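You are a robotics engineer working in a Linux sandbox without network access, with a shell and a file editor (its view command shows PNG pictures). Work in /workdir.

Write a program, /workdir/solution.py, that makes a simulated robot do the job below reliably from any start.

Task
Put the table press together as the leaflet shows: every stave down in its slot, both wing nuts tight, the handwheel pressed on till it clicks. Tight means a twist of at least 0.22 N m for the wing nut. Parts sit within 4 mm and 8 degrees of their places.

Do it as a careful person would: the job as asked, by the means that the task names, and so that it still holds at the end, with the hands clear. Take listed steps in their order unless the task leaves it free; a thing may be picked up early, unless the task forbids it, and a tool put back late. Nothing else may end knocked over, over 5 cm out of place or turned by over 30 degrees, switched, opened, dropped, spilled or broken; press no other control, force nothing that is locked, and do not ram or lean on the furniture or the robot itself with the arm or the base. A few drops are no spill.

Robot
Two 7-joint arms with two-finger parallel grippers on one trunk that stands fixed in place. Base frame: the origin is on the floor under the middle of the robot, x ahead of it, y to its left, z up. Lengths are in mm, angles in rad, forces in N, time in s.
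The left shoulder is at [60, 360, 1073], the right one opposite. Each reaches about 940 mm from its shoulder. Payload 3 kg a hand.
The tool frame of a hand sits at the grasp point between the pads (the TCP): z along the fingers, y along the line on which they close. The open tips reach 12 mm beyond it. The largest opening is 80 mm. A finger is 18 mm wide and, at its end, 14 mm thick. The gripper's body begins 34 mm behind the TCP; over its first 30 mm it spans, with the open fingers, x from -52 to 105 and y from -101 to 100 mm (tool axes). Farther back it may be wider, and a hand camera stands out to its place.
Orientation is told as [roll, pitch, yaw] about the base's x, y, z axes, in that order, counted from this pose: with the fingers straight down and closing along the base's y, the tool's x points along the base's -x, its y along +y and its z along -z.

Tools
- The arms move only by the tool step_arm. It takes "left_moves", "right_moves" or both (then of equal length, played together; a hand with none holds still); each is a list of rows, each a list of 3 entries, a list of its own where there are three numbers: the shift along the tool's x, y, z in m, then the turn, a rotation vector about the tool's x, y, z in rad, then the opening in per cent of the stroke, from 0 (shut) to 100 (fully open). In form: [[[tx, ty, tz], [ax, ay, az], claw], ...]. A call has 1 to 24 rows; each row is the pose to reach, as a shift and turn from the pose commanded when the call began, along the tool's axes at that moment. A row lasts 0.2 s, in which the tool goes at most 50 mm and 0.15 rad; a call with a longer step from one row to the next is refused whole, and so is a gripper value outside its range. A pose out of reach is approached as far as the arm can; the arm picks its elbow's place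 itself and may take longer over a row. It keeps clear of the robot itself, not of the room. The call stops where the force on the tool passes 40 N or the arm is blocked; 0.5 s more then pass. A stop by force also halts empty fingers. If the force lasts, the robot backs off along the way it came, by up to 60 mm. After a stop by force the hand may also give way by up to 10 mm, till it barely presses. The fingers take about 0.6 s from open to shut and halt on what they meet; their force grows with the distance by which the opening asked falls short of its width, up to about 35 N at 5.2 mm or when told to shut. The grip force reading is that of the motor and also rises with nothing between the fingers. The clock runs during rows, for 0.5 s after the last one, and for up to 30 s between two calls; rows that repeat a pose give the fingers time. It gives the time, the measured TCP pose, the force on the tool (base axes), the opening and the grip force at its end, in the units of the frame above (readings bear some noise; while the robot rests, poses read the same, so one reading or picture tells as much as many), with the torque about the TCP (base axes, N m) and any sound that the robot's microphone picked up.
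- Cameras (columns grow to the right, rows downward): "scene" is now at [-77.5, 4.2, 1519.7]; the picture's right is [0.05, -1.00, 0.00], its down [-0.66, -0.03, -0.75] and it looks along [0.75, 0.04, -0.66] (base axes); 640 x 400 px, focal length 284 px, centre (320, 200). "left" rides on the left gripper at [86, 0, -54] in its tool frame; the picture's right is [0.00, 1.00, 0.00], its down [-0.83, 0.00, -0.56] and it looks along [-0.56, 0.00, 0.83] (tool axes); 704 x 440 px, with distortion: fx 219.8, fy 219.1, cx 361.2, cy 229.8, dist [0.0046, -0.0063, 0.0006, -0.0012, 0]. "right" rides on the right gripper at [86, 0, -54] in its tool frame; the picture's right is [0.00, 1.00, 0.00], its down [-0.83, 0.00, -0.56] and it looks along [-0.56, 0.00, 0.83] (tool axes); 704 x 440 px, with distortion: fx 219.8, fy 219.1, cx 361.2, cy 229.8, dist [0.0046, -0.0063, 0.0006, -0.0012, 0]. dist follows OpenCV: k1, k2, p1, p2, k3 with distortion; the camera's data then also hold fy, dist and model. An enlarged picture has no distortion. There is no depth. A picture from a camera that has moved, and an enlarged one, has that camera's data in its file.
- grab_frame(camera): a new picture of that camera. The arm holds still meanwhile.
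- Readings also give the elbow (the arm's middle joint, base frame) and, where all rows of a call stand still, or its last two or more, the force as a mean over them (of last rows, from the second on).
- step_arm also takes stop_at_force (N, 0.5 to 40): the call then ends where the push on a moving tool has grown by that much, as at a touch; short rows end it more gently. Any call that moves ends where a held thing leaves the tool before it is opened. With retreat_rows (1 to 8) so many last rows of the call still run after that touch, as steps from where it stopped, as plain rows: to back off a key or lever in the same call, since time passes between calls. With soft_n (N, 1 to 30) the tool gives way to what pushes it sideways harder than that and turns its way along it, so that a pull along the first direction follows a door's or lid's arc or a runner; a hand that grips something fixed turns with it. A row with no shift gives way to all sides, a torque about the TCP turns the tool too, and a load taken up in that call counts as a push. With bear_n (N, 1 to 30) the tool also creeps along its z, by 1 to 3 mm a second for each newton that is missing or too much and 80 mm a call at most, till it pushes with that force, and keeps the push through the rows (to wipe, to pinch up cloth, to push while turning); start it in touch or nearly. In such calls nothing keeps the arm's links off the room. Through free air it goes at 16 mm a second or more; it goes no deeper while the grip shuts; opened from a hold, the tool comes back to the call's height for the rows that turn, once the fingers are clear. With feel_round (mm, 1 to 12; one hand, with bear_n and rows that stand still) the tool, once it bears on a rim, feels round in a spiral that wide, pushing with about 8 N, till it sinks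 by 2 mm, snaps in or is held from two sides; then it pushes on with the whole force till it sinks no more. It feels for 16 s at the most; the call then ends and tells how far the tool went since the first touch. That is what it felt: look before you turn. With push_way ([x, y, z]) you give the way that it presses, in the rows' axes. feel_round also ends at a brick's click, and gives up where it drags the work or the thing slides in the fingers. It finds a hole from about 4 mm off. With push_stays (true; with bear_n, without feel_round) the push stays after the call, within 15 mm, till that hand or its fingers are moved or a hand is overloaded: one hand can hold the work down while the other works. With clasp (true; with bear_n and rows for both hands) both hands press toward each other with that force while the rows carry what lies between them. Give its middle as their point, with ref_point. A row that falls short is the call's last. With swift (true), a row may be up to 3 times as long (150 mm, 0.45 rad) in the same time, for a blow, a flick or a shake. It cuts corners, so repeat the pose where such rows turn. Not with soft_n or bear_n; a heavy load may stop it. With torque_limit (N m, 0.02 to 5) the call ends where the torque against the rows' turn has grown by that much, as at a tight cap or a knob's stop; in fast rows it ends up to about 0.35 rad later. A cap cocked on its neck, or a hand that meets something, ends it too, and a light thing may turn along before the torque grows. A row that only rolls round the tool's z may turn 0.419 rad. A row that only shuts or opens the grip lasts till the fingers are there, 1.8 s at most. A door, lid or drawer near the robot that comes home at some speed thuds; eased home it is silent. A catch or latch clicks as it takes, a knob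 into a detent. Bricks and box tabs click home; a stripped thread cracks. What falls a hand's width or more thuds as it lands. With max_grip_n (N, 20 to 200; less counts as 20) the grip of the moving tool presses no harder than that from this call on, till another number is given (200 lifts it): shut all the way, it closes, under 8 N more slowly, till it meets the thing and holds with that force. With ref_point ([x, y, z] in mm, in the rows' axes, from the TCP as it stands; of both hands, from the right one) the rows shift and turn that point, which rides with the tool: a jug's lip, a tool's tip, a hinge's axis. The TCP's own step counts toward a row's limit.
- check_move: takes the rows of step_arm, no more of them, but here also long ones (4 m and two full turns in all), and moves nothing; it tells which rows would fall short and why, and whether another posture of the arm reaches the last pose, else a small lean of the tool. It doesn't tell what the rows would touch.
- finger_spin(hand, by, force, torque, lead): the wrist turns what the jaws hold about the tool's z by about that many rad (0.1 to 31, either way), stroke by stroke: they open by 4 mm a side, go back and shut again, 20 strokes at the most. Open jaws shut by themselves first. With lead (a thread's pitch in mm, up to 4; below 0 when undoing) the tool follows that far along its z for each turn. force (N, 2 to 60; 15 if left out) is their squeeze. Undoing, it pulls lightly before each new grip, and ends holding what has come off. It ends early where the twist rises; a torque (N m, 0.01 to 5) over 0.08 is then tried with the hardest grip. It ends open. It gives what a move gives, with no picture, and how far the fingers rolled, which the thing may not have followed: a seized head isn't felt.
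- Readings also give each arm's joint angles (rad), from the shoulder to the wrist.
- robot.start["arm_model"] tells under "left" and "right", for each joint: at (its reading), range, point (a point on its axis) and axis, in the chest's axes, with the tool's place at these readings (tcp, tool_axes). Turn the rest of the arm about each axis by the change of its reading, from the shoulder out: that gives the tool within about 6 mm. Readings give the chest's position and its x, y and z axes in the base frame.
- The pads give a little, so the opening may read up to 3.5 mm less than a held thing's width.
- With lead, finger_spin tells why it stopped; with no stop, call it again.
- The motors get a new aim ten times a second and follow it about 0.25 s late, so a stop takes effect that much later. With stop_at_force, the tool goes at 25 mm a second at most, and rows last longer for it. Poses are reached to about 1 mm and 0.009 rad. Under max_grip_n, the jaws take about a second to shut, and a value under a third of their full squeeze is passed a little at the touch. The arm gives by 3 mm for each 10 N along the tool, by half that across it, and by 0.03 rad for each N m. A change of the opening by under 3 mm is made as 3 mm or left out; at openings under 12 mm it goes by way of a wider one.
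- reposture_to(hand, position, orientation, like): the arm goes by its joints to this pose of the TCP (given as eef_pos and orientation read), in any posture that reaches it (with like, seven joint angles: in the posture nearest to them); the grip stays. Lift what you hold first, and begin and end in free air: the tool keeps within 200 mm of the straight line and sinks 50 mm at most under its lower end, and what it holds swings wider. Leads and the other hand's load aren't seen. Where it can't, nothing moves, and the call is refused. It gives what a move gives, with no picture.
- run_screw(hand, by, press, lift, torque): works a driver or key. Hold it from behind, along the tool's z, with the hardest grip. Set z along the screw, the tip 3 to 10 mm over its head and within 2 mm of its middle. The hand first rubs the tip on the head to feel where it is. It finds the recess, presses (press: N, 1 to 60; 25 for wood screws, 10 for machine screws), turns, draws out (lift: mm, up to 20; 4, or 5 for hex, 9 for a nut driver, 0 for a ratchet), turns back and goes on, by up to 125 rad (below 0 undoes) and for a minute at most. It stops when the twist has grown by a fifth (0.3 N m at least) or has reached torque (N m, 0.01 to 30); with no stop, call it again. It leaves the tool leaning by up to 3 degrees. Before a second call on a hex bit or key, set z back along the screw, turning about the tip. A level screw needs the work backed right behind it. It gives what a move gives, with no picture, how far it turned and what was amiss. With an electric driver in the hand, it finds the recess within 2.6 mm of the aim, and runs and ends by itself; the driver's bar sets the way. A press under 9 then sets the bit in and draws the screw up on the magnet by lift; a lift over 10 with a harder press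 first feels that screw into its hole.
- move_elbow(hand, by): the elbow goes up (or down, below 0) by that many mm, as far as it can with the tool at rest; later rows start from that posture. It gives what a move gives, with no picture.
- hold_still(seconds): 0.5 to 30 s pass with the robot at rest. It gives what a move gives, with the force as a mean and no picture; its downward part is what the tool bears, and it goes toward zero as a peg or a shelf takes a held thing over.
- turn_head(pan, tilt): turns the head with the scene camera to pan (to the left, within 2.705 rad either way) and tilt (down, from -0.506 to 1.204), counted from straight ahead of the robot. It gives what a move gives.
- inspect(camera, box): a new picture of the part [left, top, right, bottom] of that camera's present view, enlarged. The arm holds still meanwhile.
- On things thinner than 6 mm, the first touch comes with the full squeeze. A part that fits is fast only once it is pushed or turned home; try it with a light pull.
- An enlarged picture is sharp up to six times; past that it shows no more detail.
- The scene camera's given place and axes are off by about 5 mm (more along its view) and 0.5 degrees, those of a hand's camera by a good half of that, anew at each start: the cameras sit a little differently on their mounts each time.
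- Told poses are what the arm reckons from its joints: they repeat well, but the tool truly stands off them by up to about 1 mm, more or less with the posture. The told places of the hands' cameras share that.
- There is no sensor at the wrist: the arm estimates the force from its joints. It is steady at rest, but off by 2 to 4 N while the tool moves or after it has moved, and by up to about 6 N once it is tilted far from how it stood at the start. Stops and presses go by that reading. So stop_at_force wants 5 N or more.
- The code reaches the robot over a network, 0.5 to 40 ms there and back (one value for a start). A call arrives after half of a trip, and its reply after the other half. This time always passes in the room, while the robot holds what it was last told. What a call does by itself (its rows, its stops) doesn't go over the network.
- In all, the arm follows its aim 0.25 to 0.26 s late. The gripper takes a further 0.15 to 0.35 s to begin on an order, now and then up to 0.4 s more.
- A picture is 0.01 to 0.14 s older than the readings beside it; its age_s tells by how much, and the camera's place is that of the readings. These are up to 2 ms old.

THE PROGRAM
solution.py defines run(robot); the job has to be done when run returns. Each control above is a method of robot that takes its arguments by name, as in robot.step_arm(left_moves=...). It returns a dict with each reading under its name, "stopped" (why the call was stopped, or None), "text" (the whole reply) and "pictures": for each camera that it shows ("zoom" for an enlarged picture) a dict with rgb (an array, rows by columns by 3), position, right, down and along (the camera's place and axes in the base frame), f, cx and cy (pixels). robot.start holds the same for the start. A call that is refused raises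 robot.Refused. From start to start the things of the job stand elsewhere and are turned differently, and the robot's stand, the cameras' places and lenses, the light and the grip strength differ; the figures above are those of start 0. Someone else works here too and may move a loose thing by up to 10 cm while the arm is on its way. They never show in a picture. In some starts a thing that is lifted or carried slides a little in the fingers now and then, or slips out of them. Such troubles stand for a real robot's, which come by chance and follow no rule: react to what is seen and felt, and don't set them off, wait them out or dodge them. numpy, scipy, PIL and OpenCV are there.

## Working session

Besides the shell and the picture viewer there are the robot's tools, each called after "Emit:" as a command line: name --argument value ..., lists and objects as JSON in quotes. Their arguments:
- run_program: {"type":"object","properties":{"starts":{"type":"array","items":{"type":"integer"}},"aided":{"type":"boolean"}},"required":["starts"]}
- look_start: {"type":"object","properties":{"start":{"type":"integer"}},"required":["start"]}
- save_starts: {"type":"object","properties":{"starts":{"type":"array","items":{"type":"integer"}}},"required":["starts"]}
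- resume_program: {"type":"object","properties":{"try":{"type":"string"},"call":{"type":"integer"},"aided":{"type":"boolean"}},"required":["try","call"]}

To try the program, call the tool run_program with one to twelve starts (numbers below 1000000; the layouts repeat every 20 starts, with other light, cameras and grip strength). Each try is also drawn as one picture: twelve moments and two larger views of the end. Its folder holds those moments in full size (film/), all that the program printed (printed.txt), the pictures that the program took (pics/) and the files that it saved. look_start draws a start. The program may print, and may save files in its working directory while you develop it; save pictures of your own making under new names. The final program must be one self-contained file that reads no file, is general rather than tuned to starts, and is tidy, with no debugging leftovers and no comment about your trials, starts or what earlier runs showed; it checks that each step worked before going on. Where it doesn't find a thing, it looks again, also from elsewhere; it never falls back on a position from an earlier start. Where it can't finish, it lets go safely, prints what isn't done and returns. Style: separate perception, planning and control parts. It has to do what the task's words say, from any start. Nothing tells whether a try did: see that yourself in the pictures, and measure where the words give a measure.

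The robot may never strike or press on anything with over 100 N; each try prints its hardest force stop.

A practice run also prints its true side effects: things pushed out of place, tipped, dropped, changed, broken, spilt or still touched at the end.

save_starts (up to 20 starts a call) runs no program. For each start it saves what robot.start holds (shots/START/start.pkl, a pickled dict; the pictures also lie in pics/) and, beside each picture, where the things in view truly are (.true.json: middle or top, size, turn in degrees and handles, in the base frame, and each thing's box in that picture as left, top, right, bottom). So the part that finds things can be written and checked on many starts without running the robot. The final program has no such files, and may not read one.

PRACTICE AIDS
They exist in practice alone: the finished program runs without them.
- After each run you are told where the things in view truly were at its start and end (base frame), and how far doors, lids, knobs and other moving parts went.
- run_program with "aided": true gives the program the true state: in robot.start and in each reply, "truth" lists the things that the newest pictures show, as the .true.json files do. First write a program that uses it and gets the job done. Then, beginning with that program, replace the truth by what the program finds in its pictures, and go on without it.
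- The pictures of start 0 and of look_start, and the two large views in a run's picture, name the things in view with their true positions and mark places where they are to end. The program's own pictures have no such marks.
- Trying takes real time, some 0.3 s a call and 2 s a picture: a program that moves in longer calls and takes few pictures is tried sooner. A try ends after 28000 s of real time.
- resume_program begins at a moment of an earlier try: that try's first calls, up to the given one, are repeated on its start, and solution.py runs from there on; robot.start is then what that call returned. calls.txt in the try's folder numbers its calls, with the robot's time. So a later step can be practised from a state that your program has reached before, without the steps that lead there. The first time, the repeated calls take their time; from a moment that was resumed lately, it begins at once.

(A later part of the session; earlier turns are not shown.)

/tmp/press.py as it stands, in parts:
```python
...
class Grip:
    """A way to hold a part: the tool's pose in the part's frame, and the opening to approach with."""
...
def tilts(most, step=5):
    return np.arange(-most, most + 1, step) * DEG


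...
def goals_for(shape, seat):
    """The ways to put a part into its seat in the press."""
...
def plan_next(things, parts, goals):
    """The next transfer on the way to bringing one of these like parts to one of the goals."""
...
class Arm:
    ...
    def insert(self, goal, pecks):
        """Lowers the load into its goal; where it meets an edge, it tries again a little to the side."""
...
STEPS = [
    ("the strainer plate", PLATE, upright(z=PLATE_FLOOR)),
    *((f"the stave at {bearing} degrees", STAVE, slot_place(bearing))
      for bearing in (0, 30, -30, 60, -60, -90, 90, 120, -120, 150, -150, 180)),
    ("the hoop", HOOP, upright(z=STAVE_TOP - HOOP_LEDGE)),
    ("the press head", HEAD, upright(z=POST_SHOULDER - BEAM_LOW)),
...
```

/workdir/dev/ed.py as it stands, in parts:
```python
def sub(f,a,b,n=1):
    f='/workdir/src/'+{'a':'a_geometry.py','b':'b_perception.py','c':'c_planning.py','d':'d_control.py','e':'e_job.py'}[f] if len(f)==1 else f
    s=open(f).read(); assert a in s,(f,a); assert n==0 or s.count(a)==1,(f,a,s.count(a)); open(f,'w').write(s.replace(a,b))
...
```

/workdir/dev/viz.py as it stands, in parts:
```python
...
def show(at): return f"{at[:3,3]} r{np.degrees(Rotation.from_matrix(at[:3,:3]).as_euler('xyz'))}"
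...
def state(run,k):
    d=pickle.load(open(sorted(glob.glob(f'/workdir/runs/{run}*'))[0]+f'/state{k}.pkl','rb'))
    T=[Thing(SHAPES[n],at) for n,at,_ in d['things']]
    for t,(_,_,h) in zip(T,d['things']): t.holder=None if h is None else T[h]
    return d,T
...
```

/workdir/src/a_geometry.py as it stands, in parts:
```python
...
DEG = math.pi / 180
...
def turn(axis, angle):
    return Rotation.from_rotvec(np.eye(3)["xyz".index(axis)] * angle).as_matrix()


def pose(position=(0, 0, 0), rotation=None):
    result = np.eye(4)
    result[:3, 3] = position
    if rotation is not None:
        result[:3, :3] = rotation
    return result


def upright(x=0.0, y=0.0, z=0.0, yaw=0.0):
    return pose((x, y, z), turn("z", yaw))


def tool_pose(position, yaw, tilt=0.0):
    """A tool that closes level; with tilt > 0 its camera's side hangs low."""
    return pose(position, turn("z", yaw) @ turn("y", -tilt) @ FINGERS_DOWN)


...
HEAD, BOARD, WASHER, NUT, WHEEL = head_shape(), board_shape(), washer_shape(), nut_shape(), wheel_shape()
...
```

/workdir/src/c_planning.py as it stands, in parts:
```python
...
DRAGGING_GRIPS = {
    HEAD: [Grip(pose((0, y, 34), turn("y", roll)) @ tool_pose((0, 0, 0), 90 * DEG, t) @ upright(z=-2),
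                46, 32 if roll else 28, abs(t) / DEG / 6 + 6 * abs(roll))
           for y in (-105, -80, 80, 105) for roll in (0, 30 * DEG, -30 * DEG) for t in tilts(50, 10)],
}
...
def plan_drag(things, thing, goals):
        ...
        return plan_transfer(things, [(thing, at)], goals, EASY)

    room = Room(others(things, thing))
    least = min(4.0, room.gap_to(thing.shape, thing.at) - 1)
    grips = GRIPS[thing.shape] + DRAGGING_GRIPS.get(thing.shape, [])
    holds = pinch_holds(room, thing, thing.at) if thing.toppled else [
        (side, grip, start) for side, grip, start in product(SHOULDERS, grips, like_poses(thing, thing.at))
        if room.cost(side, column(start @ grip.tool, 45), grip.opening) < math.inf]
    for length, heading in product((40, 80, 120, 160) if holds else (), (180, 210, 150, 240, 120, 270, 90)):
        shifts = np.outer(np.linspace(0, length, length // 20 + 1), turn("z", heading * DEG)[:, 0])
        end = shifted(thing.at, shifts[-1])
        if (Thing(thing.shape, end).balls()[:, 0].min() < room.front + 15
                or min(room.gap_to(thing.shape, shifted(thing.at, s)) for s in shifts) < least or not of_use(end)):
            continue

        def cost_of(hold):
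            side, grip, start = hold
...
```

```bash
cd /workdir; cat dev/log.py dev/ed.py dev/build.py; cat /tmp/t1.py; cat dev/viz.py
```

```text
# development only: logging and state snapshots around the job
import time, pickle, os, sys
np.set_printoptions(precision=1, suppress=True, linewidth=200)
LOG = {'calls': 0, 't0': time.time()}
def show(at): return f"{at[:3,3]}r{np.degrees(Rotation.from_matrix(at[:3,:3]).as_euler('xyz'))}"
def say(*a): print(f"[{LOG['calls']}]", *a, flush=True)
_call, _reaches, _match, _find, _plan_next, _step, _cal = Body.call, Arm.reaches, match, find, plan_next, Job.install, calibrate
def call(self, name, **k):
    r = _call(self, name, **k); LOG['calls'] += 1; LOG['clock'] = r.get('clock', LOG.get('clock')); LOG['truth'] = r.get('truth')
    extra = r.get('heard') or ''
    if name == 'step_arm' and (r['stopped'] and 'changed by as' not in r['stopped'] or extra):
        s = 'left' if 'left_moves' in k else 'right'
        say('STOP', (r['stopped'] or '')[:70], extra, 'F', np.array(r[s + '_wrist_force']), 'p', np.array(r[s + '_eef_pos']), 'w', r[s + '_gripper_width'])
    return r
def reaches(self, poses):
    ok = _reaches(self, poses); LOG['calls'] += 1
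    if not ok and LOG.get('short') != show(poses[-1]):
        LOG['short'] = show(poses[-1]); say('falls short', self.side, show(self.aim), show(poses[-1]), self.reading('joint angles').round(2).tolist(), str(LOG['check'].get(self.side + ' hand would fall short'))[:260])
    return ok
_ask = Body.ask
def ask(self, name, **k):
    r = _ask(self, name, **k)
    if name == 'check_move': LOG['check'] = r
    if name == 'reposture_to': s = k['hand']; say('  reposture', s, np.round(self.reply[s + '_joint angles'], 1), '->', np.round(r[s + '_joint angles'], 1), r['stopped'] or '')
    return r
Body.ask = ask
def match(view, thing, spans, frame=None, keep=3):
    m = _match(view, thing, spans, frame, keep)
    if not LOG.get('quiet'): say(f'  see {thing.shape.name} d{show(inverse(thing.at) @ m.at)} s={m.support:.2f} n={m.count}')
    return m
_held = match_held; HELD = []
def match_held(view, thing, tool):
    LOG['quiet'] = 1; m = _held(view, thing, tool); LOG['quiet'] = 0
    HELD.append(dict(call=LOG['calls'], name=thing.shape.name, at=thing.at, tool=tool, cam=view.at, found=m.at, support=m.support, truth=LOG.get('truth'),
                     screens=[(t.shape.name, t.at) for t in view.screens_of(thing)][:-1], width=view.screens[-1].shape.solids[0, 1] * 2 - 14))
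    pickle.dump(HELD, open('held.pkl', 'wb'))
    say(f'  held {thing.shape.name} d{show(inverse(thing.at) @ m.at)} s={m.support:.2f} n={m.count}', true_of(thing.shape, m.at)); return m
def true_of(shape, at):
    c = carry(at, np.array([0, 0, (shape.balls[:, 2].max() + shape.balls[:, 2].min()) / 2]))
    T = [t for t in LOG.get('truth') or [] if t['name'] == shape.name]
    if not T: return ''
    t = min(T, key=lambda t: np.linalg.norm(t['centre'] - c))
    return f"TRUE-est {t['centre'] - c} " + str({k: v for k, v in t.items() if k not in ('name', 'centre', 'box', 'size', 'boxes')})[:90]
def find(thing, looks):
    LOG['quiet'] = 1; ms = _find(thing, looks); LOG['quiet'] = 0; m = ms[0]
    say(f'  find {thing.shape.name} {show(m.at)} s={m.support:.2f} n={m.count}'); return ms
_fallen = find_fallen
def find_fallen(thing, views, area, likely):
    pickle.dump(dict(name=thing.shape.name, area=area, likely=likely, truth=LOG.get('truth'), screens=[(t.shape.name, t.at) for t in views[-1].screens_of(thing)],
                     views=[(v.picture, v.at, v.screens[-1].at if v.screens[-1].shape.name == 'fingers' else None) for v in views]), open(f"fallen{LOG['calls']}.pkl", 'wb'))
    t0 = time.time(); LOG['quiet'] = 1; m = _fallen(thing, views, area, likely); LOG['quiet'] = 0
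    say(f'  fallen {thing.shape.name} {show(m.at)} s={m.support:.2f} n={m.count} views={len(views)} {time.time()-t0:.0f}s', true_of(thing.shape, m.at)); return m
_view = View.__init__
def view_init(self, picture, *a): _view(self, picture, *a); self.picture = picture
View.__init__ = view_init
def calibrate(*a):
    LOG['quiet'] = 1; r = _cal(*a); LOG['quiet'] = 0; say('calib', show(r[0]), show(r[1])); return r
def plan_next(things, parts, goals):
    t0 = time.time(); t = _plan_next(things, parts, goals)
    say('plan', t and f"{t.side} {t.thing.shape.name} at {t.start[:2,3]} h{t.grip.tool[2,3]:.0f} tilt {np.degrees(math.acos(-t.grip.tool[2,2])):.0f} lean {t.goal.lean/DEG:.0f} cost {t.cost:.0f}" + ('' if t.goals is goals else f' {"DRAG" if t.dragged else "RELAY"} {show(t.goal.at)}'), f'{time.time()-t0:.0f}s')
    return t
def traced(cls, name, after):
    old = getattr(cls, name)
    def new(self, *a, **k):
        r = old(self, *a, **k); say(' ', name, after(self, r, *a)); return r
    setattr(cls, name, new)
_open = Arm.set_opening
def set_opening(self, o, **k):
    _open(self, o, **k)
    if o == 0: say('  shut w=', self.width, 'F', self.reading('wrist_force'))
Arm.set_opening = set_opening
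traced(Arm, 'sink', lambda s, r, *a: f'{r} ' + (f"{(s.tool @ s.load.grip - LOG['goal'].at)[:3,3]}" if s.load and 'goal' in LOG else ''))
traced(Arm, 'wiggle', lambda s, r, *a: a)
traced(Arm, 'twist_about', lambda s, r, *a: f'{r:.2f} w={s.width}')
_insert = Arm.insert
def insert(self, goal, p): LOG['goal'] = goal; return _insert(self, goal, p)
_init = Setback.__init__
def setback(self, *a):
    _init(self, *a); say('SETBACK', *a)
    LOG['setbacks'] = LOG.get('setbacks', 0) + 1
    if LOG['setbacks'] > MAX_SETBACKS: raise SystemExit
MAX_SETBACKS = 7
SHAPES = {s.name: s for s in (BASE, STAVE, RACK, PLATE, HOOP, HEAD, BOARD, WASHER, NUT, WHEEL, LEAFLET)}
def snapshot(job):
    T = job.things; ix = lambda t: None if t is None else T.index(t)
    return dict(things=[(t.shape.name, t.at, ix(t.holder)) for t in T], done={k: ix(v) for k, v in job.done.items()}, lenses=job.body.lenses,
                scene=job.body.scene_mount, arms={s: (a.mount, a.aim, a.opening) for s, a in job.body.arms.items()}, calls=LOG['calls'])
def restore(job, d):
    T = job.things; T += [Thing(SHAPES[n], at) for n, at, _ in d['things']]
    for t, (_, _, h) in zip(T, d['things']): t.holder = None if h is None else T[h]
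    job.done = {k: v and T[v] for k, v in d['done'].items()}; job.body.lenses = d['lenses']; job.body.scene_mount = d['scene']; LOG['calls'] = d['calls']
    for s, a in job.body.arms.items(): a.mount, a.aim, a.opening = d['arms'][s]
def step(self, name, *a):
    if name in self.done: return
    if STOP_AT and STOP_AT in name: raise SystemExit
    k = [s[0] for s in STEPS].index(name)
    if k in SKIP: self.done[name] = None; return
    if LOG.get('k') != k: LOG['k'] = k; pickle.dump(snapshot(self), open(f'state{k}.pkl', 'wb'))
    say(f"=== {k} {name} clock={LOG.get('clock')} real={time.time()-LOG['t0']:.0f}")
    return _step(self, name, *a)
Body.call, Arm.reaches, Arm.insert, Job.install, Setback.__init__ = call, reaches, insert, step, setback
def run(robot):
    job = Job(robot)
    if RESUME: restore(job, pickle.load(open(RESUME, 'rb'))); job.scout.survey = lambda: None
    try: job.run()
    except SystemExit: pass
    say(f"end clock={LOG.get('clock')} real={time.time()-LOG['t0']:.0f}")
    print('.' * int(os.environ.get('PAD', 1600)))
def sub(f,a,b,n=1):
    f='/workdir/src/'+{'a':'a_geometry.py','b':'b_perception.py','c':'c_planning.py','d':'d_control.py','e':'e_job.py'}[f] if len(f)==1 else f
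    s=open(f).read(); assert a in s,(f,a); assert n==0 or s.count(a)==1,(f,a,s.count(a)); open(f,'w').write(s.replace(a,b))
def block(f,start,end,new):
    """replaces from the text start up to (not including) the text end"""
    f='/workdir/src/'+{'a':'a_geometry.py','b':'b_perception.py','c':'c_planning.py','d':'d_control.py','e':'e_job.py'}[f] if len(f)==1 else f
    s=open(f).read(); assert s.count(start)==1,(start,s.count(start)); i=s.index(start); j=s.index(end,i+1) if end else len(s); open(f,'w').write(s[:i]+new+s[j:])
"""python3 dev/build.py [-|dev [RUN K] [stop=NAME] [extra.py]]: writes solution.py; also /tmp/press.py (library only)."""
import sys,glob,pickle
lib=''.join(open(f).read() for f in sorted(glob.glob('/workdir/src/[a-z]_*.py')))
open('/tmp/press.py','w').write(lib)
a=sys.argv[1:]
if a[:1]==['-']: sys.exit()
if a[:1]==['dev']:
    skip=[int(k) for x in a if x.startswith('skip=') for r in x[5:].split(',') for k in range(int(r.split('-')[0]),int(r.split('-')[-1])+1)]
    stop=[x[5:] for x in a if x.startswith('stop=')]; extra=[x for x in a if x.endswith('.py')]; a=[x for x in a if '=' not in x and x not in extra]
    path=None
    if len(a)>1:
        path=sorted(glob.glob(f'/workdir/runs/{a[1]}*'))[0]+f'/state{a[2]}.pkl'; print(path,'call',pickle.load(open(path,'rb'))['calls'])
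    lib+=f'\n\nRESUME, STOP_AT, SKIP = {path!r}, {stop[0] if stop else None!r}, {skip!r}\n'+open('/workdir/dev/log.py').read()+''.join(open(x).read() for x in extra)
open('/workdir/solution.py','w').write(lib)
import sys; sys.path.insert(0,'/workdir/dev')
from viz import *
d,T=state('029_start17',14)
for t in T:
    if not t.holder: print(t.shape.name, show(t.at))
h=[t for t in T if t.shape is HEAD][0]; w=[t for t in T if t.shape is WHEEL][0]
goals=goals_for(HEAD,T[0].at@STEPS[14][2])
for things in (T,others(T,w)):
    room=Room(others(things,h)); print('gap',room.gap_to(HEAD,h.at),room.lets_rise(HEAD,h.at))
    for nm,gr in (('std',GRIPS[HEAD]),('drag',DRAGGING_GRIPS[HEAD])):
        R=[(side,g,s) for side,g,s in product(SHOULDERS,gr,like_poses(h,h.at)) if reach_left(side,s@g.tool)>6]
        C=[(min(room.clearance(side,p,g.opening) for p in column(s@g.tool,45)),side,show(s@g.tool)) for side,g,s in R]
        print(nm,len(R),sorted(C)[::-1][:3])
    for dy in (-40,-80,-120,-160,-200,-240):
        for dx in (0,-30):
            e=shifted(h.at,(dx,dy,0)); t=plan_transfer(things,[(h,e)],goals)
            print(dx,dy,round(room.gap_to(HEAD,e),1),t and round(t.cost),end=' | ')
    print()
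import sys; sys.path.insert(0,'/tmp'); sys.path.insert(0,'/workdir/dev')
from press import *
from tools import load
from PIL import Image
import time
np.set_printoptions(precision=2,suppress=True,linewidth=170)
def overlay(view,pairs,rot=True):
    im=np.clip(view.image,0,255).astype('u1').copy()
    for thing,at in pairs:
        p,w=view.edges_of(thing,at)
        if len(p)==0: continue
        u=view.project(p); al=unit(view.project(p+w)-u)
        off,st=view.nearest_edges(u,al,3)
        for q,o,s in zip(u,off,st):
            cv2.circle(im,(int(q[0]*16),int(q[1]*16)),18,(0,255,0) if s>1 and abs(o)<1.2 else (0,128,255),-1,cv2.LINE_AA,4)
    return im[::-1,::-1] if rot else im
def sheet(ims,out='/tmp/a.png',cols=2,s=1):
    ims=[cv2.resize(i,None,fx=s,fy=s,interpolation=cv2.INTER_AREA) for i in ims]
    h=max(i.shape[0] for i in ims); w=max(i.shape[1] for i in ims)
    W=np.zeros((h*((len(ims)+cols-1)//cols),w*cols,3),'u1')
    for k,i in enumerate(ims): W[k//cols*h:k//cols*h+i.shape[0],k%cols*w:k%cols*w+i.shape[1]]=i
    Image.fromarray(W).save(out)
def show(at): return f"{at[:3,3]} r{np.degrees(Rotation.from_matrix(at[:3,:3]).as_euler('xyz'))}"
import pickle,glob
SHAPES={s.name:s for s in (BASE,STAVE,RACK,PLATE,HOOP,HEAD,BOARD,WASHER,NUT,WHEEL,LEAFLET)}
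def state(run,k):
    d=pickle.load(open(sorted(glob.glob(f'/workdir/runs/{run}*'))[0]+f'/state{k}.pkl','rb'))
    T=[Thing(SHAPES[n],at) for n,at,_ in d['things']]
    for t,(_,_,h) in zip(T,d['things']): t.holder=None if h is None else T[h]
    return d,T
def pic(run,k): return load(glob.glob(f'/workdir/runs/{run}*/pics/{k:03d}_*.png')[0])
def crop(im,view,p,half=60,s=4):
    u=view.project(p).round().astype(int); im=np.pad(im,((half,half),(half,half),(0,0)))
    return cv2.resize(im[u[1]:u[1]+2*half,u[0]:u[0]+2*half][::-1,::-1],None,fx=s,fy=s,interpolation=cv2.INTER_CUBIC)
def picfile(run,call):
    """the picture of the first inspect at or after this call"""
    d=sorted(glob.glob(f'/workdir/runs/{run}*'))[0]; calls=[int(l.split()[0]) for l in open(d+'/calls.txt') if 'inspect' in l]
    files=sorted(glob.glob(d+'/pics/*_zoom.png'),key=lambda f:int(f.split('/')[-1].split('_')[0])); calls=calls[-len(files):]
    return next(f for c,f in zip(calls,files) if c>=call)
def picat(run,call): return load(picfile(run,call))
```

```bash
cd /workdir; cat src/a_geometry.py
```

```text
"""Put the table press together as its leaflet shows.

The file has five parts: geometry (poses and models of the parts), perception,
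planning, control, and the job itself.  Lengths are in mm, angles in rad.
"""
import math
import re
from contextlib import suppress
from dataclasses import dataclass, replace
from functools import cached_property, lru_cache, partial
from itertools import product

import cv2
import numpy as np
from scipy.spatial.distance import cdist
from scipy.spatial.transform import Rotation

# =============================================================================
# Geometry: poses, and models of the parts
# =============================================================================

TABLE = 740.0
FINGERS_DOWN = np.diag([-1.0, 1.0, -1.0])
UP = np.array([0.0, 0.0, 1.0])
DEG = math.pi / 180
ROUND = 24


def turn(axis, angle):
    return Rotation.from_rotvec(np.eye(3)["xyz".index(axis)] * angle).as_matrix()


def pose(position=(0, 0, 0), rotation=None):
    result = np.eye(4)
    result[:3, 3] = position
    if rotation is not None:
        result[:3, :3] = rotation
    return result


def upright(x=0.0, y=0.0, z=0.0, yaw=0.0):
    return pose((x, y, z), turn("z", yaw))


def tool_pose(position, yaw, tilt=0.0):
    """A tool that closes level; with tilt > 0 its camera's side hangs low."""
    return pose(position, turn("z", yaw) @ turn("y", -tilt) @ FINGERS_DOWN)


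def shifted(at, by):
    return pose(at[:3, 3] + by, at[:3, :3])


def raised(at, by):
    return shifted(at, UP * by)


def inverse(at):
    return pose(-at[:3, :3].T @ at[:3, 3], at[:3, :3].T)


def carry(at, points):
    return points @ at[:3, :3].T + at[:3, 3]


def yaw_of(at):
    return math.atan2(at[1, 0], at[0, 0])


def level(at, height=None):
    """The nearest upright pose, at another height if one is given."""
    return upright(*at[:2, 3], at[2, 3] if height is None else height, yaw_of(at))


def lean_of(at):
    return math.acos(np.clip(at[2, 2], -1, 1))


def angle_between(a, b):
    return Rotation.from_matrix(a[:3, :3].T @ b[:3, :3]).magnitude()


def gap_between(a, b):
    return float(np.linalg.norm(a[:3, 3] - b[:3, 3]))


def wrap(angle, period=2 * math.pi):
    return (angle + period / 2) % period - period / 2


def unit(vectors):
    return vectors / np.maximum(np.linalg.norm(vectors, axis=-1, keepdims=True), 1e-9)


class Shape:
    """What a camera sees of a part (edges, hiding solids) and what a hand can hit (balls).

    An edge point has a place, a direction and a radius: with a radius it stands
    for one side of the outline of a rod around that point.  A solid has a middle,
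    half sizes, a yaw and a bore: it is a box, or a tube if its bore is 0 or more.
    """

    def __init__(self, name, symmetry=1):
        self.name, self.symmetry = name, symmetry
        self.edges = np.zeros((0, 7))
        self.solids = np.zeros((0, 8))
        self.balls = np.zeros((0, 4))

    def _add_edges(self, points, directions, rod):
        directions = np.broadcast_to(directions, points.shape)
        for radius in (rod, -rod) if rod else (0.0,):
            self.edges = np.vstack([self.edges, np.c_[points, directions, np.full(len(points), radius)]])

    def _add_balls(self, points, radius):
        self.balls = np.vstack([self.balls, np.c_[points, np.full(len(points), radius)]])

    def line(self, a, b, count, rod=0.0):
        a, b = np.array(a, float), np.array(b, float)
        self._add_edges(np.linspace(a, b, count + 2)[1:-1], unit(b - a), rod)

    def outline(self, corners, count):
        for a, b in zip(corners, np.roll(corners, -1, 0)):
            self.line(a, b, count)

    def circle(self, centre, radius, count, rod=0.0):
        angles = (np.arange(count) + 0.3) * 2 * math.pi / count
        out = np.c_[np.cos(angles), np.sin(angles), 0 * angles]
        self._add_edges(centre + radius * out, np.cross(UP, out), rod)

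    def block(self, centre, half, yaw=0.0, edges=0, pitch=8.0):
        at, half = upright(*centre, yaw), np.array(half, float)
        self.solids = np.vstack([self.solids, np.r_[centre, half, yaw, -1]])
        for k in range(3 if edges else 0):
            for u, v in ((1, 1), (1, -1), (-1, 1), (-1, -1)):
                a, b = (carry(at, np.roll([end, u, v], k) * half) for end in (1, -1))
                self.line(a, b, max(2, round(edges * math.sqrt(half[k] / half.max()))))
        if pitch:
            axes = [np.linspace(-h, h, math.ceil(2 * h / pitch) + 1) for h in half]
            grid = np.stack(np.meshgrid(*axes), -1).reshape(-1, 3)
            rim = np.isclose(np.abs(grid), half)
            self._add_balls(carry(at, grid[np.isclose(grid[:, 2], half[2]) | (rim.sum(1) > 1)]), 0.0)

    def barrel(self, x, y, radius, low, high, bore=0.0):
        self.solids = np.vstack([self.solids, (x, y, (low + high) / 2, radius, radius, (high - low) / 2, 0, bore)])
        if radius <= 8 and high - low > 2 * radius:
            heights = np.arange(high - radius / 2, low, -5.0)
            self._add_balls(np.c_[np.tile([x, y], (len(heights), 1)), heights], radius)
            return
        rings = [(radius, z) for z in np.linspace(high, low, math.ceil((high - low) / 13) + 1)]
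        rings += [(r, high) for r in np.arange(bore, radius - 5, 14.0)]
        for r, z in rings:
            angles = np.linspace(0, 2 * math.pi, math.ceil(r * 0.7) + 1, endpoint=False)
            self._add_balls(np.c_[x + r * np.cos(angles), y + r * np.sin(angles), z + 0 * angles], 0.0)

    def joined(self, parts):
        """A shape of this one with other upright ones, given as (shape, pose)."""
        whole = Shape(self.name, self.symmetry)
        for shape, at in [(self, np.eye(4)), *parts]:
            edges, solids = shape.edges.copy(), shape.solids.copy()
            edges[:, :3], edges[:, 3:6] = carry(at, edges[:, :3]), edges[:, 3:6] @ at[:3, :3].T
            solids[:, :3], solids[:, 6] = carry(at, solids[:, :3]), solids[:, 6] + yaw_of(at)
            whole.edges, whole.solids = np.vstack([whole.edges, edges]), np.vstack([whole.solids, solids])
        return whole

    def _in_solids(self, points):
        """The points' x, y and z in each solid's own frame, as arrays of points by solids."""
        x, y, z = (points[:, k, None] - self.solids[:, k] for k in range(3))
        cos, sin = np.cos(self.solids[:, 6]), np.sin(self.solids[:, 6])
        return np.stack([cos * x + sin * y, cos * y - sin * x, z])

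    def _beyond_solids(self, points):
        """How far the points lie beyond each solid's bounds: two across it, and one in height."""
        local, half, bore = self._in_solids(points), self.solids[:, 3:6].T[:, None], self.solids[:, 7]
        beyond = np.abs(local) - half
        radius = np.hypot(local[0], local[1])
        beyond[0] = np.where(bore < 0, beyond[0], radius - half[0])
        beyond[1] = np.where(bore < 0, beyond[1], np.where(bore > 0, bore - radius, -99))
        return beyond

    def distance(self, points):
        """How far each point lies outside the nearest solid."""
        beyond = self._beyond_solids(points)
        return (np.sqrt((np.maximum(beyond, 0) ** 2).sum(0)) + np.minimum(beyond.max(0), 0)).min(1)

    def tops(self, points, margin):
        """The height of its top above or below each point, or within a margin of that."""
        over = self._beyond_solids(points)[:2].max(0) < margin
        return np.where(over, self.solids[:, 2] + self.solids[:, 5], -np.inf).max(1)

    @cached_property
    def centre(self):
        volumes = self.solids[:, 3:6].prod(1)
        return volumes @ self.solids[:, :3] / volumes.sum()

    @cached_property
    def radius(self):
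        return np.linalg.norm(self.balls[:, :3] - self.centre, axis=1).max()

    def lying(self, rotation):
        """Its pose, turned like this, with its centre over the origin and its lowest point at that height."""
        lowest = (self.balls[:, :3] @ rotation[2] - self.balls[:, 3] * (rotation[2, 2] < 0.9)).min()
        return pose((*-(rotation @ self.centre)[:2], -lowest), rotation)

    def hides(self, points, eye, skin=0.4):
        """Which of the points it hides from the eye."""
        start, half, bore = self._in_solids(points), self.solids[:, 3:6].T[:, None] - skin, self.solids[:, 7]
        way = self._in_solids(eye[None]) - start + 1e-9
        ends = np.stack([-half - start, half - start]) / way
        enter, leave = ends.min(0), ends.max(0)
        a, b, c = (way[:2] ** 2).sum(0), (start[:2] * way[:2]).sum(0), (start[:2] ** 2).sum(0)

        def within(radius):
            square = b * b - a * (c - radius ** 2)
            root = np.sqrt(np.maximum(square, 0))
            return np.where(square > 0, (-b - root) / a, 9), np.where(square > 0, (root - b) / a, -9)

        first, last = within(half[0])
        enter = np.maximum(np.maximum(enter[2], 0), np.where(bore < 0, enter[:2].max(0), first))
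        leave = np.minimum(np.minimum(leave[2], 1), np.where(bore < 0, leave[:2].min(0), last))
        first, last = within(bore + skin)
        return ((leave > enter) & ((bore <= 0) | (first > enter) | (last < leave))).any(1)


# The base is fixed to the table.  Its frame has its origin on the table, and its x points away from the spout.
TABLE_FRONT, TABLE_SIDE = -240.0, 700.0
POST_Y, POST_SHOULDER, STUD_TOP = 102.0, 184.0, 215.0
SLOT_RADIUS, RING_TOP, SLOT_FLOOR, PLATE_FLOOR = 62.5, 52.5, 34.5, 42.3
STAVE_HALF = np.array([12.5, 4.5, 50.0])
HOOP_LEDGE, BEAM_LOW, BEAM_HIGH, SPINDLE_TOP = 14.0, 26.0, 42.0, 114.0
RACK_FLOOR, RACK_TOP, RACK_PITCH = 8.0, 25.0, 46.0
PEG_TOP, WASHER_HEIGHT, WHEEL_SOCKET = 20.0, 4.0, 14.0
THREAD_LEAD, THREAD_LENGTH = 1.25, 7.0


def base_shape():
    shape = Shape("base")
    for k in range(12):
        at = upright(z=RING_TOP, yaw=k * 30 * DEG)
        shape.outline(carry(at, np.array([[57.55, -13, 0], [57.55, 13, 0], [67.45, 13, 0], [67.45, -13, 0]])), 3)
        for r in (54.55, 70.75):
            shape.line(carry(at, np.array([r, -0.268 * r, 0])), carry(at, np.array([r, 0.268 * r, 0])), 4)
        shape.block(carry(at, np.array([62.65, 0, -9])), (8.1, 17, 9), k * 30 * DEG, pitch=18)
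    for radius in (88.9, 84.85):
        shape.circle((0, 0, 49.6), radius, 48)
    shape.barrel(0, 0, 88.9, 31, 49.6, bore=84.85)
    shape.barrel(0, 0, 84.85, 31, SLOT_FLOOR)
    shape.barrel(0, 0, 53, SLOT_FLOOR, PLATE_FLOOR)
    shape.block((-103, 0, 37), (17, 11, 6))
    for y in (-POST_Y, POST_Y):
        shape.circle((0, y, 49.6), 14, 16)
        shape.barrel(0, y, 14, 0, 49.6)
        shape.block((0, 1.2 * y, 2), (9, 10, 2), pitch=10)
        shape.line((0, y, 50), (0, y, POST_SHOULDER), 12, rod=8)
        shape.circle((0, y, POST_SHOULDER), 8, 12)
        shape.barrel(0, y, 8, 40, POST_SHOULDER)
        shape.line((0, y, POST_SHOULDER), (0, y, STUD_TOP - 1), 6, rod=3.9)
        shape.circle((0, y, STUD_TOP), 3, 10)
        shape.barrel(0, y, 4, POST_SHOULDER, STUD_TOP - 1)
    return shape


def stave_shape():
    shape = Shape("stave", 2)
    shape.block((0, 0, 50), STAVE_HALF, pitch=9)
    x, y, z = STAVE_HALF - 1.2
    for u in (-1, 1):
        for v in (-1, 1):
            shape.line((u * x, v * y, 50 - z), (u * x, v * y, 50 + z), 10, rod=1.2)
            shape.line((-x, u * y, 50 + v * z), (x, u * y, 50 + v * z), 5, rod=1.2)
            shape.line((u * x, -y, 50 + v * z), (u * x, y, 50 + v * z), 6, rod=1.2)
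    return shape


RACK_PLACES = [upright(RACK_PITCH * i, RACK_PITCH * j, RACK_FLOOR)
               for i in (-1, 0, 1) for j in (-1.5, -0.5, 0.5, 1.5)]


def rack_shape():
    shape = Shape("rack")
    shape.block((0, 0, RACK_TOP / 2), (66.6, 95, RACK_TOP / 2), edges=14, pitch=14)
    mouth = np.array([[-13, -5, 0], [13, -5, 0], [13, 5, 0], [-13, 5, 0]])
    for place in RACK_PLACES:
        shape.outline(carry(level(place, RACK_TOP), mouth), 2)
    return shape


def plate_shape():
    shape = Shape("strainer plate", ROUND)
    shape.circle((0, 0, 10), 53.2, 56)
    shape.circle((0, 0, 10), 9, 14)
    shape.circle((0, 0, 26), 9, 14)
    shape.circle((0, 0, 28), 7, 12)
    shape.line((0, 0, 10), (0, 0, 26), 5, rod=9)
    shape.barrel(0, 0, 53.2, 0, 10)
    shape.barrel(0, 0, 9, 10, 26)
    return shape


def hoop_shape():
    shape = Shape("hoop", ROUND)
    for radius, z in ((75.2, 31), (75.2, 0), (60.3, 17)):
        shape.circle((0, 0, z), radius, 56)
    shape.barrel(0, 0, 75.2, 0, 31, bore=73.5)
    shape.barrel(0, 0, 74, HOOP_LEDGE, 17, bore=60.3)
    return shape


def head_shape():
    shape = Shape("press head", 2)
    shape.block((0, 0, (BEAM_LOW + BEAM_HIGH) / 2), (14, 117.9, (BEAM_HIGH - BEAM_LOW) / 2), edges=20)
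    for y in (-POST_Y, POST_Y):
        shape.circle((0, y, BEAM_HIGH), 4.6, 12)
    shape.circle((0, 0, 10), 52, 32)
    shape.barrel(0, 0, 52, 0, 10)
    shape.circle((0, 0, 56), 15, 16)
    shape.barrel(0, 0, 15, BEAM_HIGH, 56)
    shape.barrel(0, 0, 6.5, 56, 100)
    shape.line((0, 0, 100), (0, 0, 113), 5, rod=5)
    shape.circle((0, 0, SPINDLE_TOP), 3.8, 8)
    shape.barrel(0, 0, 5, 100, SPINDLE_TOP - 1)
    return shape


def board_shape():
    shape = Shape("board")
    shape.block((0, 0, 6), (64.7, 61.5, 6), edges=14, pitch=20)
    return shape


def washer_shape():
    shape = Shape("washer", ROUND)
    for radius, z, count in ((13, WASHER_HEIGHT, 32), (13, 0, 32), (5.1, WASHER_HEIGHT, 16)):
        shape.circle((0, 0, z), radius, count)
    shape.barrel(0, 0, 13, 0, WASHER_HEIGHT, bore=4.5)
    return shape


def nut_shape():
    """The wings lie along x."""
    shape = Shape("wing nut", 2)
    for radius, z, count in ((9, 12, 20), (9, 0, 20), (5.1, 12, 16)):
        shape.circle((0, 0, z), radius, count)
    shape.line((0, 0, 0), (0, 0, 12), 4, rod=9)
    shape.barrel(0, 0, 9, 0, 12)
    wing = np.array([[9, 2.9], [16.8, 6.2], [23.1, 14.6], [21.3, 22.6], [14.8, 22.6], [9, 13]])
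    for side in (-1, 1):
        for y in (-1.7, 1.7):
            corners = np.c_[side * wing[:, 0], np.full(len(wing), y), wing[:, 1]]
            for a, b in zip(corners, corners[1:]):
                shape.line(a, b, 3)
        shape.block((side * 14, 0, 11), (5, 1.7, 4), pitch=0)
        shape.block((side * 18, 0, 17.5), (3.5, 1.7, 5), pitch=5)
    return shape


def wheel_shape():
    shape = Shape("handwheel", 6)
    shape.circle((0, 0, 6.2), 40, 40, rod=4.8)
    shape.barrel(0, 0, 43, 3, 9.5, bore=37)
    shape.circle((0, 0, 30), 10.9, 16)
    shape.line((0, 0, 12), (0, 0, 28), 6, rod=13.1)
    shape.barrel(0, 0, 13, 0, 28)
    for k in range(6):
        at = upright(z=6.8, yaw=k * 60 * DEG)
        shape.line(carry(at, np.array([15, 0, 0])), carry(at, np.array([34, 0, 0])), 3, rod=2.8)
    return shape


def leaflet_shape():
    shape = Shape("leaflet")
    shape.outline(np.array([[0, -212, 2], [0, 212, 2], [147, 212, 268], [147, -212, 268]]), 24)
    for z in range(20, 270, 40):
        shape.block((0.55 * z + 8, 0, z - 10), (6, 210, 10), pitch=30)
    return shape


def pads_shape():
    """The edges of the black pads on the wide open fingers, in the tool's frame."""
    shape = Shape("pads")
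    for y in (-1, 1):
        shape.line((9, 49.3 * y, -3), (9, 49.3 * y, 10), 8)
        shape.line((-8, 48.55 * y, -3.85), (8, 48.55 * y, -3.85), 8)
        shape.line((-9, 41.5 * y, -3.85), (-9, 47.5 * y, -3.85), 6)
        shape.line((9, 42.5 * y, 10.85), (9, 48.3 * y, 10.85), 6)
        shape.block((0, 44.5 * y, 3.5), (8, 3.5, 6.5), pitch=0)
    return shape


BASE, STAVE, RACK, PLATE, HOOP = base_shape(), stave_shape(), rack_shape(), plate_shape(), hoop_shape()
HEAD, BOARD, WASHER, NUT, WHEEL = head_shape(), board_shape(), washer_shape(), nut_shape(), wheel_shape()
LEAFLET, PADS = leaflet_shape(), pads_shape()

STOCK = {
    RACK: [(STAVE, place) for place in RACK_PLACES],
    BOARD: [(part, upright(x, y, PEG_TOP, 90 * DEG)) for part, x in ((WASHER, -35), (NUT, 35)) for y in (32, -32)],
}


def slot_place(bearing):
    """A stave's pose in the slot at this bearing (degrees, 0 is opposite the spout)."""
    return upright(yaw=bearing * DEG) @ upright(SLOT_RADIUS, 0, SLOT_FLOOR, 90 * DEG)


@dataclass(eq=False)
class Thing:
    """A shape at a pose; it may sit in a holder, stand for several things seen as one, or have gone astray."""
    shape: Shape
    at: np.ndarray
    holder: "Thing" = None
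    includes: tuple = ()
    astray: bool = False

    @property
    def place(self):
        return self.at[:3, 3]

    @property
    def centre(self):
        return carry(self.at, self.shape.centre)

    @property
    def toppled(self):
        return lean_of(self.at) > 6 * DEG

    def balls(self):
        return np.c_[carry(self.at, self.shape.balls[:, :3]), self.shape.balls[:, 3]]

    def surroundings(self, margin):
        points = carry(self.at, self.shape.edges[:, :3])
        return np.vstack([points + step for step in np.vstack([np.eye(3), -np.eye(3)]) * margin])


@lru_cache(maxsize=None)
def hand_shape(opening):
    """The gripper with the arm's last link, in the tool's frame."""
    boxes = [
        ((-20, -102, -52), (20, 102, -34)),         # the body, in three tiers
        ((-25, -104, -72), (25, 104, -52)),
        ((-32, -104, -102), (32, 104, -72)),
        ((-52, -17, -82), (-19, 17, -40)),          # the box on its back
        ((20, -6, -100), (80, 6, -66)),             # the camera's stalk
        ((76, -13, -84), (107, 13, -48)),           # the camera
        ((-40, -105, -148), (40, 105, -102)),       # cable and handle
        ((-45, -45, -255), (45, 45, -102)),         # the last link
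    ]
    for x, inner, outer, back, front in ((9, 0, 14, -8, 12), (9.5, 6, 21, -16, -8), (10.5, 13, 25, -34, -16)):
        near, far = opening / 2 + inner, opening / 2 + outer
        boxes += [((-x, near, back), (x, far, front)), ((-x, -far, back), (x, -near, front))]
    shape = Shape("hand")
    for low, high in np.array(boxes, float):
        shape.block((low + high) / 2, (high - low) / 2, pitch=500)
    return shape


@lru_cache(maxsize=None)
def fingers_shape(opening):
    shape = Shape("fingers")
    shape.solids = hand_shape(opening).solids[-6:] + (0, 0, 0, 1, 1, 1, 0, 0)
    return shape
```

```bash
cd /workdir; cat > /tmp/e1.py <<'EOF'
import sys; sys.path.insert(0,'/workdir/dev')
from ed import *
sub('c','''    HEAD: [Grip(pose((0, y, 34), turn("y", roll)) @ tool_pose((0, 0, 0), 90 * DEG, t) @ upright(z=-2),
                46, 32 if roll else 28, abs(t) / DEG / 6 + 6 * abs(roll))
           for y in (-105, -80, 80, 105) for roll in (0, 30 * DEG, -30 * DEG) for t in tilts(50, 10)],''',
'''    HEAD: [Grip(pose((0, y, 34), turn("y", roll * DEG)) @ tool_pose((0, 0, 0), 90 * DEG, t) @ upright(z=-back),
                46, 32 if roll else 28, abs(t) / DEG / 6 + abs(roll) / 10)
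           for y in (-110, -80, 80, 110) for t in tilts(50, 10)
           for roll, back in ((0, 2), (30, 6), (-30, 6), (36, 6), (-36, 6))],''')
EOF
python3 /tmp/e1.py; python3 dev/build.py -; time python3 /tmp/t1.py
```

```text
base [790.55  50.32 739.59] r[-0.05 -0.02  0.02]
rack [656.99 347.74 739.06] r[ 0.04  0.13 13.47]
board [ 664.45 -346.24  739.54] r[-0.02 -0.07 -1.14]
handwheel [ 886.71 -215.03  739.49] r[ 0.02 -0.01 40.  ]
press head [900.33  -7.95 738.88] r[-0.04  0.    3.53]
leaflet [998.49 -76.21 738.71] r[ 0.01  0.01 -2.08]
gap 3.1570475961958664 False
std 0 []
drag 40 [(np.float64(8.346699488597778), 'right', '[ 903.59 -117.94  777.8 ] r[-144.     -0.04  -86.47]'), (np.float64(5.073835250968273), 'right', '[ 903.7  -118.97  777.73] r[143.59  -8.04  99.45]'), (np.float64(5.073835250968273), 'right', '[ 903.7  -118.97  777.73] r[-143.59    8.04  -80.55]')]
0 -40 0.7 None | -30 -40 -7.2 None | 0 -80 0.4 None | -30 -80 -6.7 40 | 0 -120 -3.6 13 | -30 -120 -3.6 13 | 0 -160 -3.6 9 | -30 -160 -3.6 9 | 0 -200 -3.7 9 | -30 -200 -3.7 8 | 0 -240 -3.6 9 | -30 -240 -3.6 8 | 
gap 3.1570475961958664 False
std 0 []
drag 40 [(np.float64(8.346699488597778), 'right', '[ 903.59 -117.94  777.8 ] r[-144.     -0.04  -86.47]'), (np.float64(5.073835250968273), 'right', '[ 903.7  -118.97  777.73] r[143.59  -8.04  99.45]'), (np.float64(5.073835250968273), 'right', '[ 903.7  -118.97  777.73] r[-143.59    8.04  -80.55]')]
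0 -40 0.7 None | -30 -40 -7.2 None | 0 -80 3.7 None | -30 -80 -6.7 40 | 0 -120 19.0 13 | -30 -120 -1.6 13 | 0 -160 40.0 9 | -30 -160 28.4 9 | 0 -200 40.0 9 | -30 -200 40.0 8 | 0 -240 40.0 9 | -30 -240 40.0 8 | 
real	0m3.726s
user	0m3.690s
sys	0m0.216s
```

```bash
cd /workdir; ls runs/029_start17/ runs/029_start17/film | head -60; ls shots | head -30
```

```text
runs/029_start17/:
calls.txt
film
film.png
held.pkl
pics
printed.txt
solution.py
state0.pkl
state1.pkl
state10.pkl
state11.pkl
state12.pkl
state13.pkl
state14.pkl
state2.pkl
state3.pkl
state4.pkl
state5.pkl
state6.pkl
state7.pkl
state8.pkl
state9.pkl

runs/029_start17/film:
00_0s.png
01_49s.png
02_72s.png
03_92s.png
04_123s.png
05_157s.png
06_196s.png
07_243s.png
08_320s.png
09_376s.png
10_468s.png
11_557s.png
0
1
10
11
12
13
14
15
16
17
18
19
2
3
4
5
6
7
8
9
```

View /workdir/runs/029_start17/film.png

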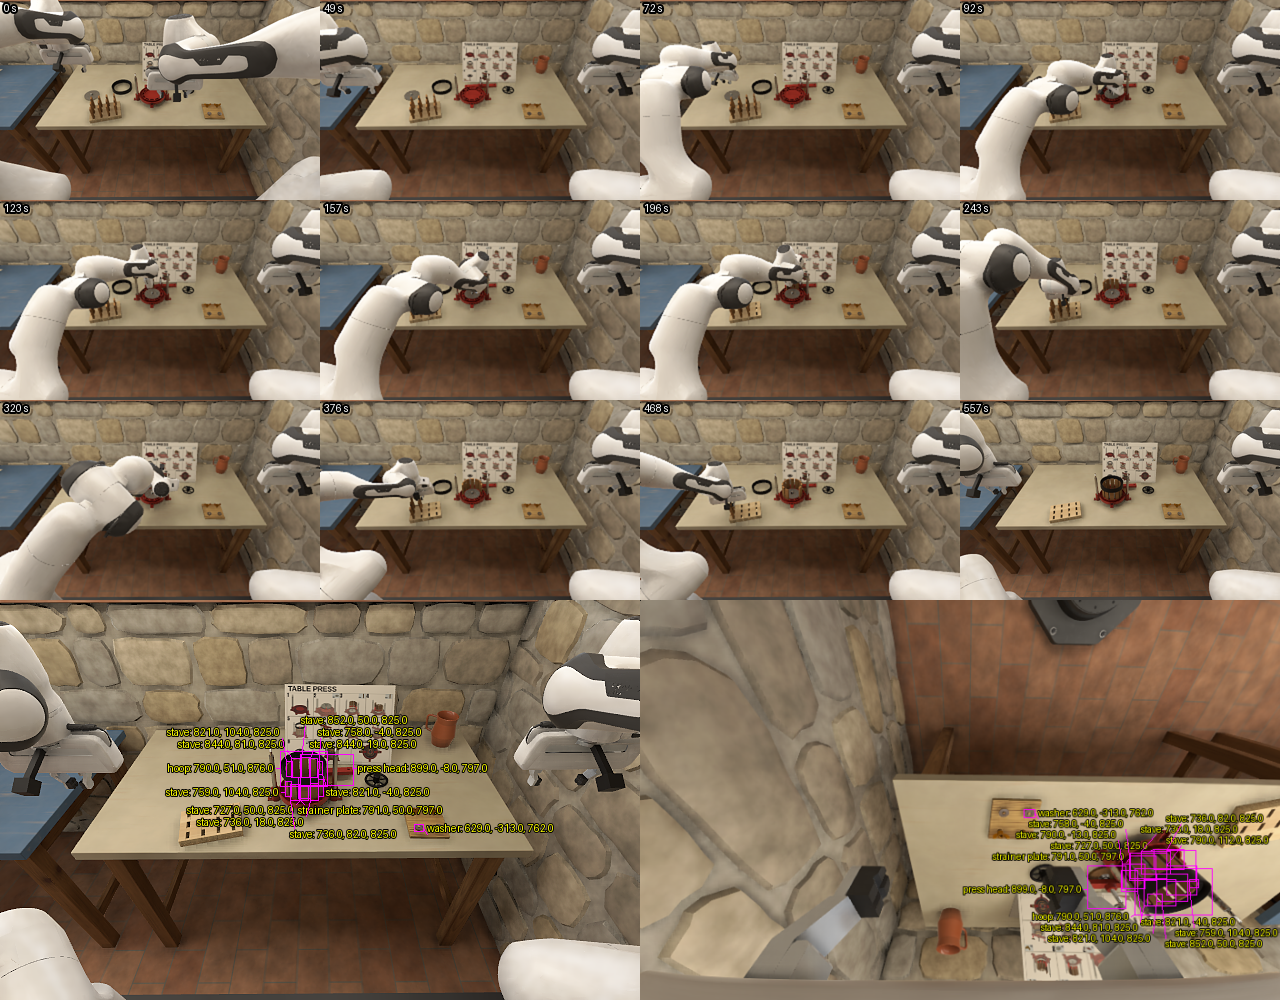

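```bash
cd /workdir; cat > /tmp/e1.py <<'EOF'
import sys; sys.path.insert(0,'/workdir/dev')
from ed import *
sub('c','(180, 210, 150, 240, 120, 270, 90)','(180, 210, 150, 240, 120, 270, 90, 280, 80)')
EOF
python3 /tmp/e1.py; python3 dev/build.py -; cat > /tmp/t1.py <<'EOF'
import sys; sys.path.insert(0,'/workdir/dev')
from viz import *
d,T=state('029_start17',14)
h=[t for t in T if t.shape is HEAD][0]
goals=goals_for(HEAD,T[0].at@STEPS[14][2])
for k in range(4):
    t0=time.time(); t=plan_next(T,[h],goals)
    print(t and (t.side,t.thing.shape.name,t.dragged,show(t.start@t.grip.tool),show(t.goal.rest),t.cost,t.goals is goals),time.time()-t0)
    if not t or t.goals is goals: break
    t.thing.at=t.goal.rest
EOF
time python3 /tmp/t1.py
```

```text
('right', 'handwheel', False, '[ 886.71 -215.04  766.85] r[ 179.98   20.   -170.01]', '[616.02 140.27 739.45] r[ 0.    0.   30.02]', np.float64(10.789956574251843), False) 2.4896531105041504
('right', 'press head', True, '[ 903.59 -117.94  777.8 ] r[-144.     -0.04  -86.47]', '[ 921.17 -126.13  738.88] r[-0.04  0.    3.53]', np.float64(11.742483587910087), False) 0.8483648300170898
('right', 'press head', False, '[ 921.17 -126.08  826.88] r[-179.96   44.98 -146.44]', '[790.5   50.46 897.59] r[-0.05 -0.02  0.02]', np.float64(14.404401000749264), True) 0.07477545738220215
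real	0m3.887s
user	0m3.951s
sys	0m0.128s
```

```bash
cd /workdir; awk '/=== 17/,/=== 19/' runs/029_start19/printed.txt | grep -v twist_about | cut -c1-190 | head -60; grep -c . runs/029_start19/calls.txt
```

```text
[615] === 17 the left wing nut clock=842.3 real=1250
[615] plan right wing nut at [ 695.2 -419.5] h15 tilt 10 lean 0 cost 13 0s
[618]   see board d[0.7 1.3 0.6]r[ 0.  -0.  -0.2] s=0.89 n=275
[620]   see board d[-0.5 -0.7  0.7]r[0.  0.  0.2] s=0.90 n=260
[622]   shut w= 17.2 F [-0.8 -0.8  0.1]
[627]   held wing nut d[-0.9 -0.1  0.7]r[ 0.2 -0.5  0.2] s=0.92 n=84 
[630]   held wing nut d[-0.4  0.  -0.1]r[ 0.   0.3 -0.1] s=0.89 n=85 
[630]   see base d[-0.8 -0.4  0.1]r[ 0. -0.  0.] s=0.37 n=112
[633]   sink True [-0.7 -0.2  4. ]
[634] STOP stopped in row 2 (right hand): it sank and bears again, or is held fro  F [ 0.5 -0.2 -0.8] p [788.7   1.  965. ] w 17.2
[640]   see wing nut d[ 1.3 -0.6  5.3]r[ 0.2  0.2 -0.8] s=0.85 n=111
[643]   reposture left [-0.4 -0.6  0.1  2.5  0.   1.2 -0.3] -> [-0.2  0.   0.1  2.  -0.   1.2 -0.1] 
[653]   see wing nut d[ 0.3  0.1 -0.1]r[-0.2 -0.1 54.2] s=0.94 n=96
[661]   see wing nut d[ 1.  -0.1 -0.5]r[ -0.4   0.1 -82.8] s=0.90 n=92
[687]   see wing nut d[1.2 0.5 0. ]r[ -0.1   0.  -68.7] s=0.89 n=97
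[713]   see wing nut d[-0.6  0.4  1.1]r[ -0.3  -0.3 -68.1] s=0.87 n=100
[740]   see wing nut d[-0.9  0.4 -1. ]r[  0.   -0.2 -73.4] s=0.89 n=95
[748]   see wing nut d[-0.1 -0.1 -1.1]r[ -0.1   0.  -52.1] s=0.91 n=96
[774]   see wing nut d[ 0.5 -1.3  1.5]r[  0.1   0.3 -69.2] s=0.91 n=99
[801]   see wing nut d[ 1.3 -0.1 -1.7]r[  0.2   0.1 -70.9] s=0.86 n=97
[827]   see wing nut d[-0.   1.4  0. ]r[ -0.1  -0.2 -63.7] s=0.90 n=109
[827] SETBACK the wing nut doesn't get tight
[834]   see rack d[-1.6  2.5  0.4]r[ 0.1 -0.1 -0.3] s=0.72 n=187
[834]   see board d[-1.5 -3.7  0.7]r[-0.1 -0.1  0.2] s=0.71 n=183
[834]   see handwheel d[-0.3 -1.4  0.2]r[-0.  -0.  -0.1] s=0.86 n=136
[834] === 17 the left wing nut clock=1088.1 real=1413
[834]   reposture left [-0.5 -0.6  0.2  2.5  0.1  1.2 -0.4] -> [-0.2  0.   0.1  2.  -0.   1.2 -0.1] 
[845]   see wing nut d[-1.   0.1 -4.8]r[  0.2  -0.1 -48.7] s=0.90 n=88
[865]   see wing nut d[-0.5 -0.1 -5.8]r[ -0.1   0.1 -32.5] s=0.89 n=86
[865] === 18 the right wing nut clock=1142.8 real=1449
[865] plan right wing nut at [ 727.1 -473.6] h14 tilt 0 lean 0 cost 8 0s
[867]   reposture right [-0.4 -0.6  0.1  2.5  0.1  1.2 -0.4] -> [-0.2  0.   0.1  2.   0.   1.2 -0.1] 
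[871]   see board d[ 1.1 -1.5  0.2]r[-0.1 -0.1  0.5] s=0.92 n=190
[873]   see board d[-1.7  0.6  0.4]r[-0.1 -0.  -0.2] s=0.90 n=170
[875]   shut w= 17.2 F [ 0.2  0.  -0.6]
[880]   held wing nut d[0.2 0.1 0.9]r[ 0.5 -0.2 -0.3] s=0.90 n=84 
[883]   held wing nut d[ 0.5 -0.2  0.1]r[ 0.1 -0.   0.3] s=0.92 n=83 
[883]   see base d[-0.2 -0.6 -0. ]r[ 0. -0. -0.] s=0.50 n=51
[886]   sink True [-0.3 -0.1  4.6]
[887] STOP stopped in row 2 (right hand): it sank and bears again, or is held fro  F [-1.3  0.7  0.2] p [ 790.  -201.7  964.7] w 17.2
[893]   see wing nut d[0.7 1.9 5.7]r[-0.2  0.2  0.3] s=0.91 n=110
[907]   see wing nut d[ 1.8  1.3 -5. ]r[ 0.   0.2 -0.5] s=0.91 n=91
[928]   see wing nut d[ 1.4  1.3 -2.8]r[ -0.1   0.1 -31.1] s=0.61 n=98
[928] === 19 the handwheel clock=1255.0 real=1530
963
```

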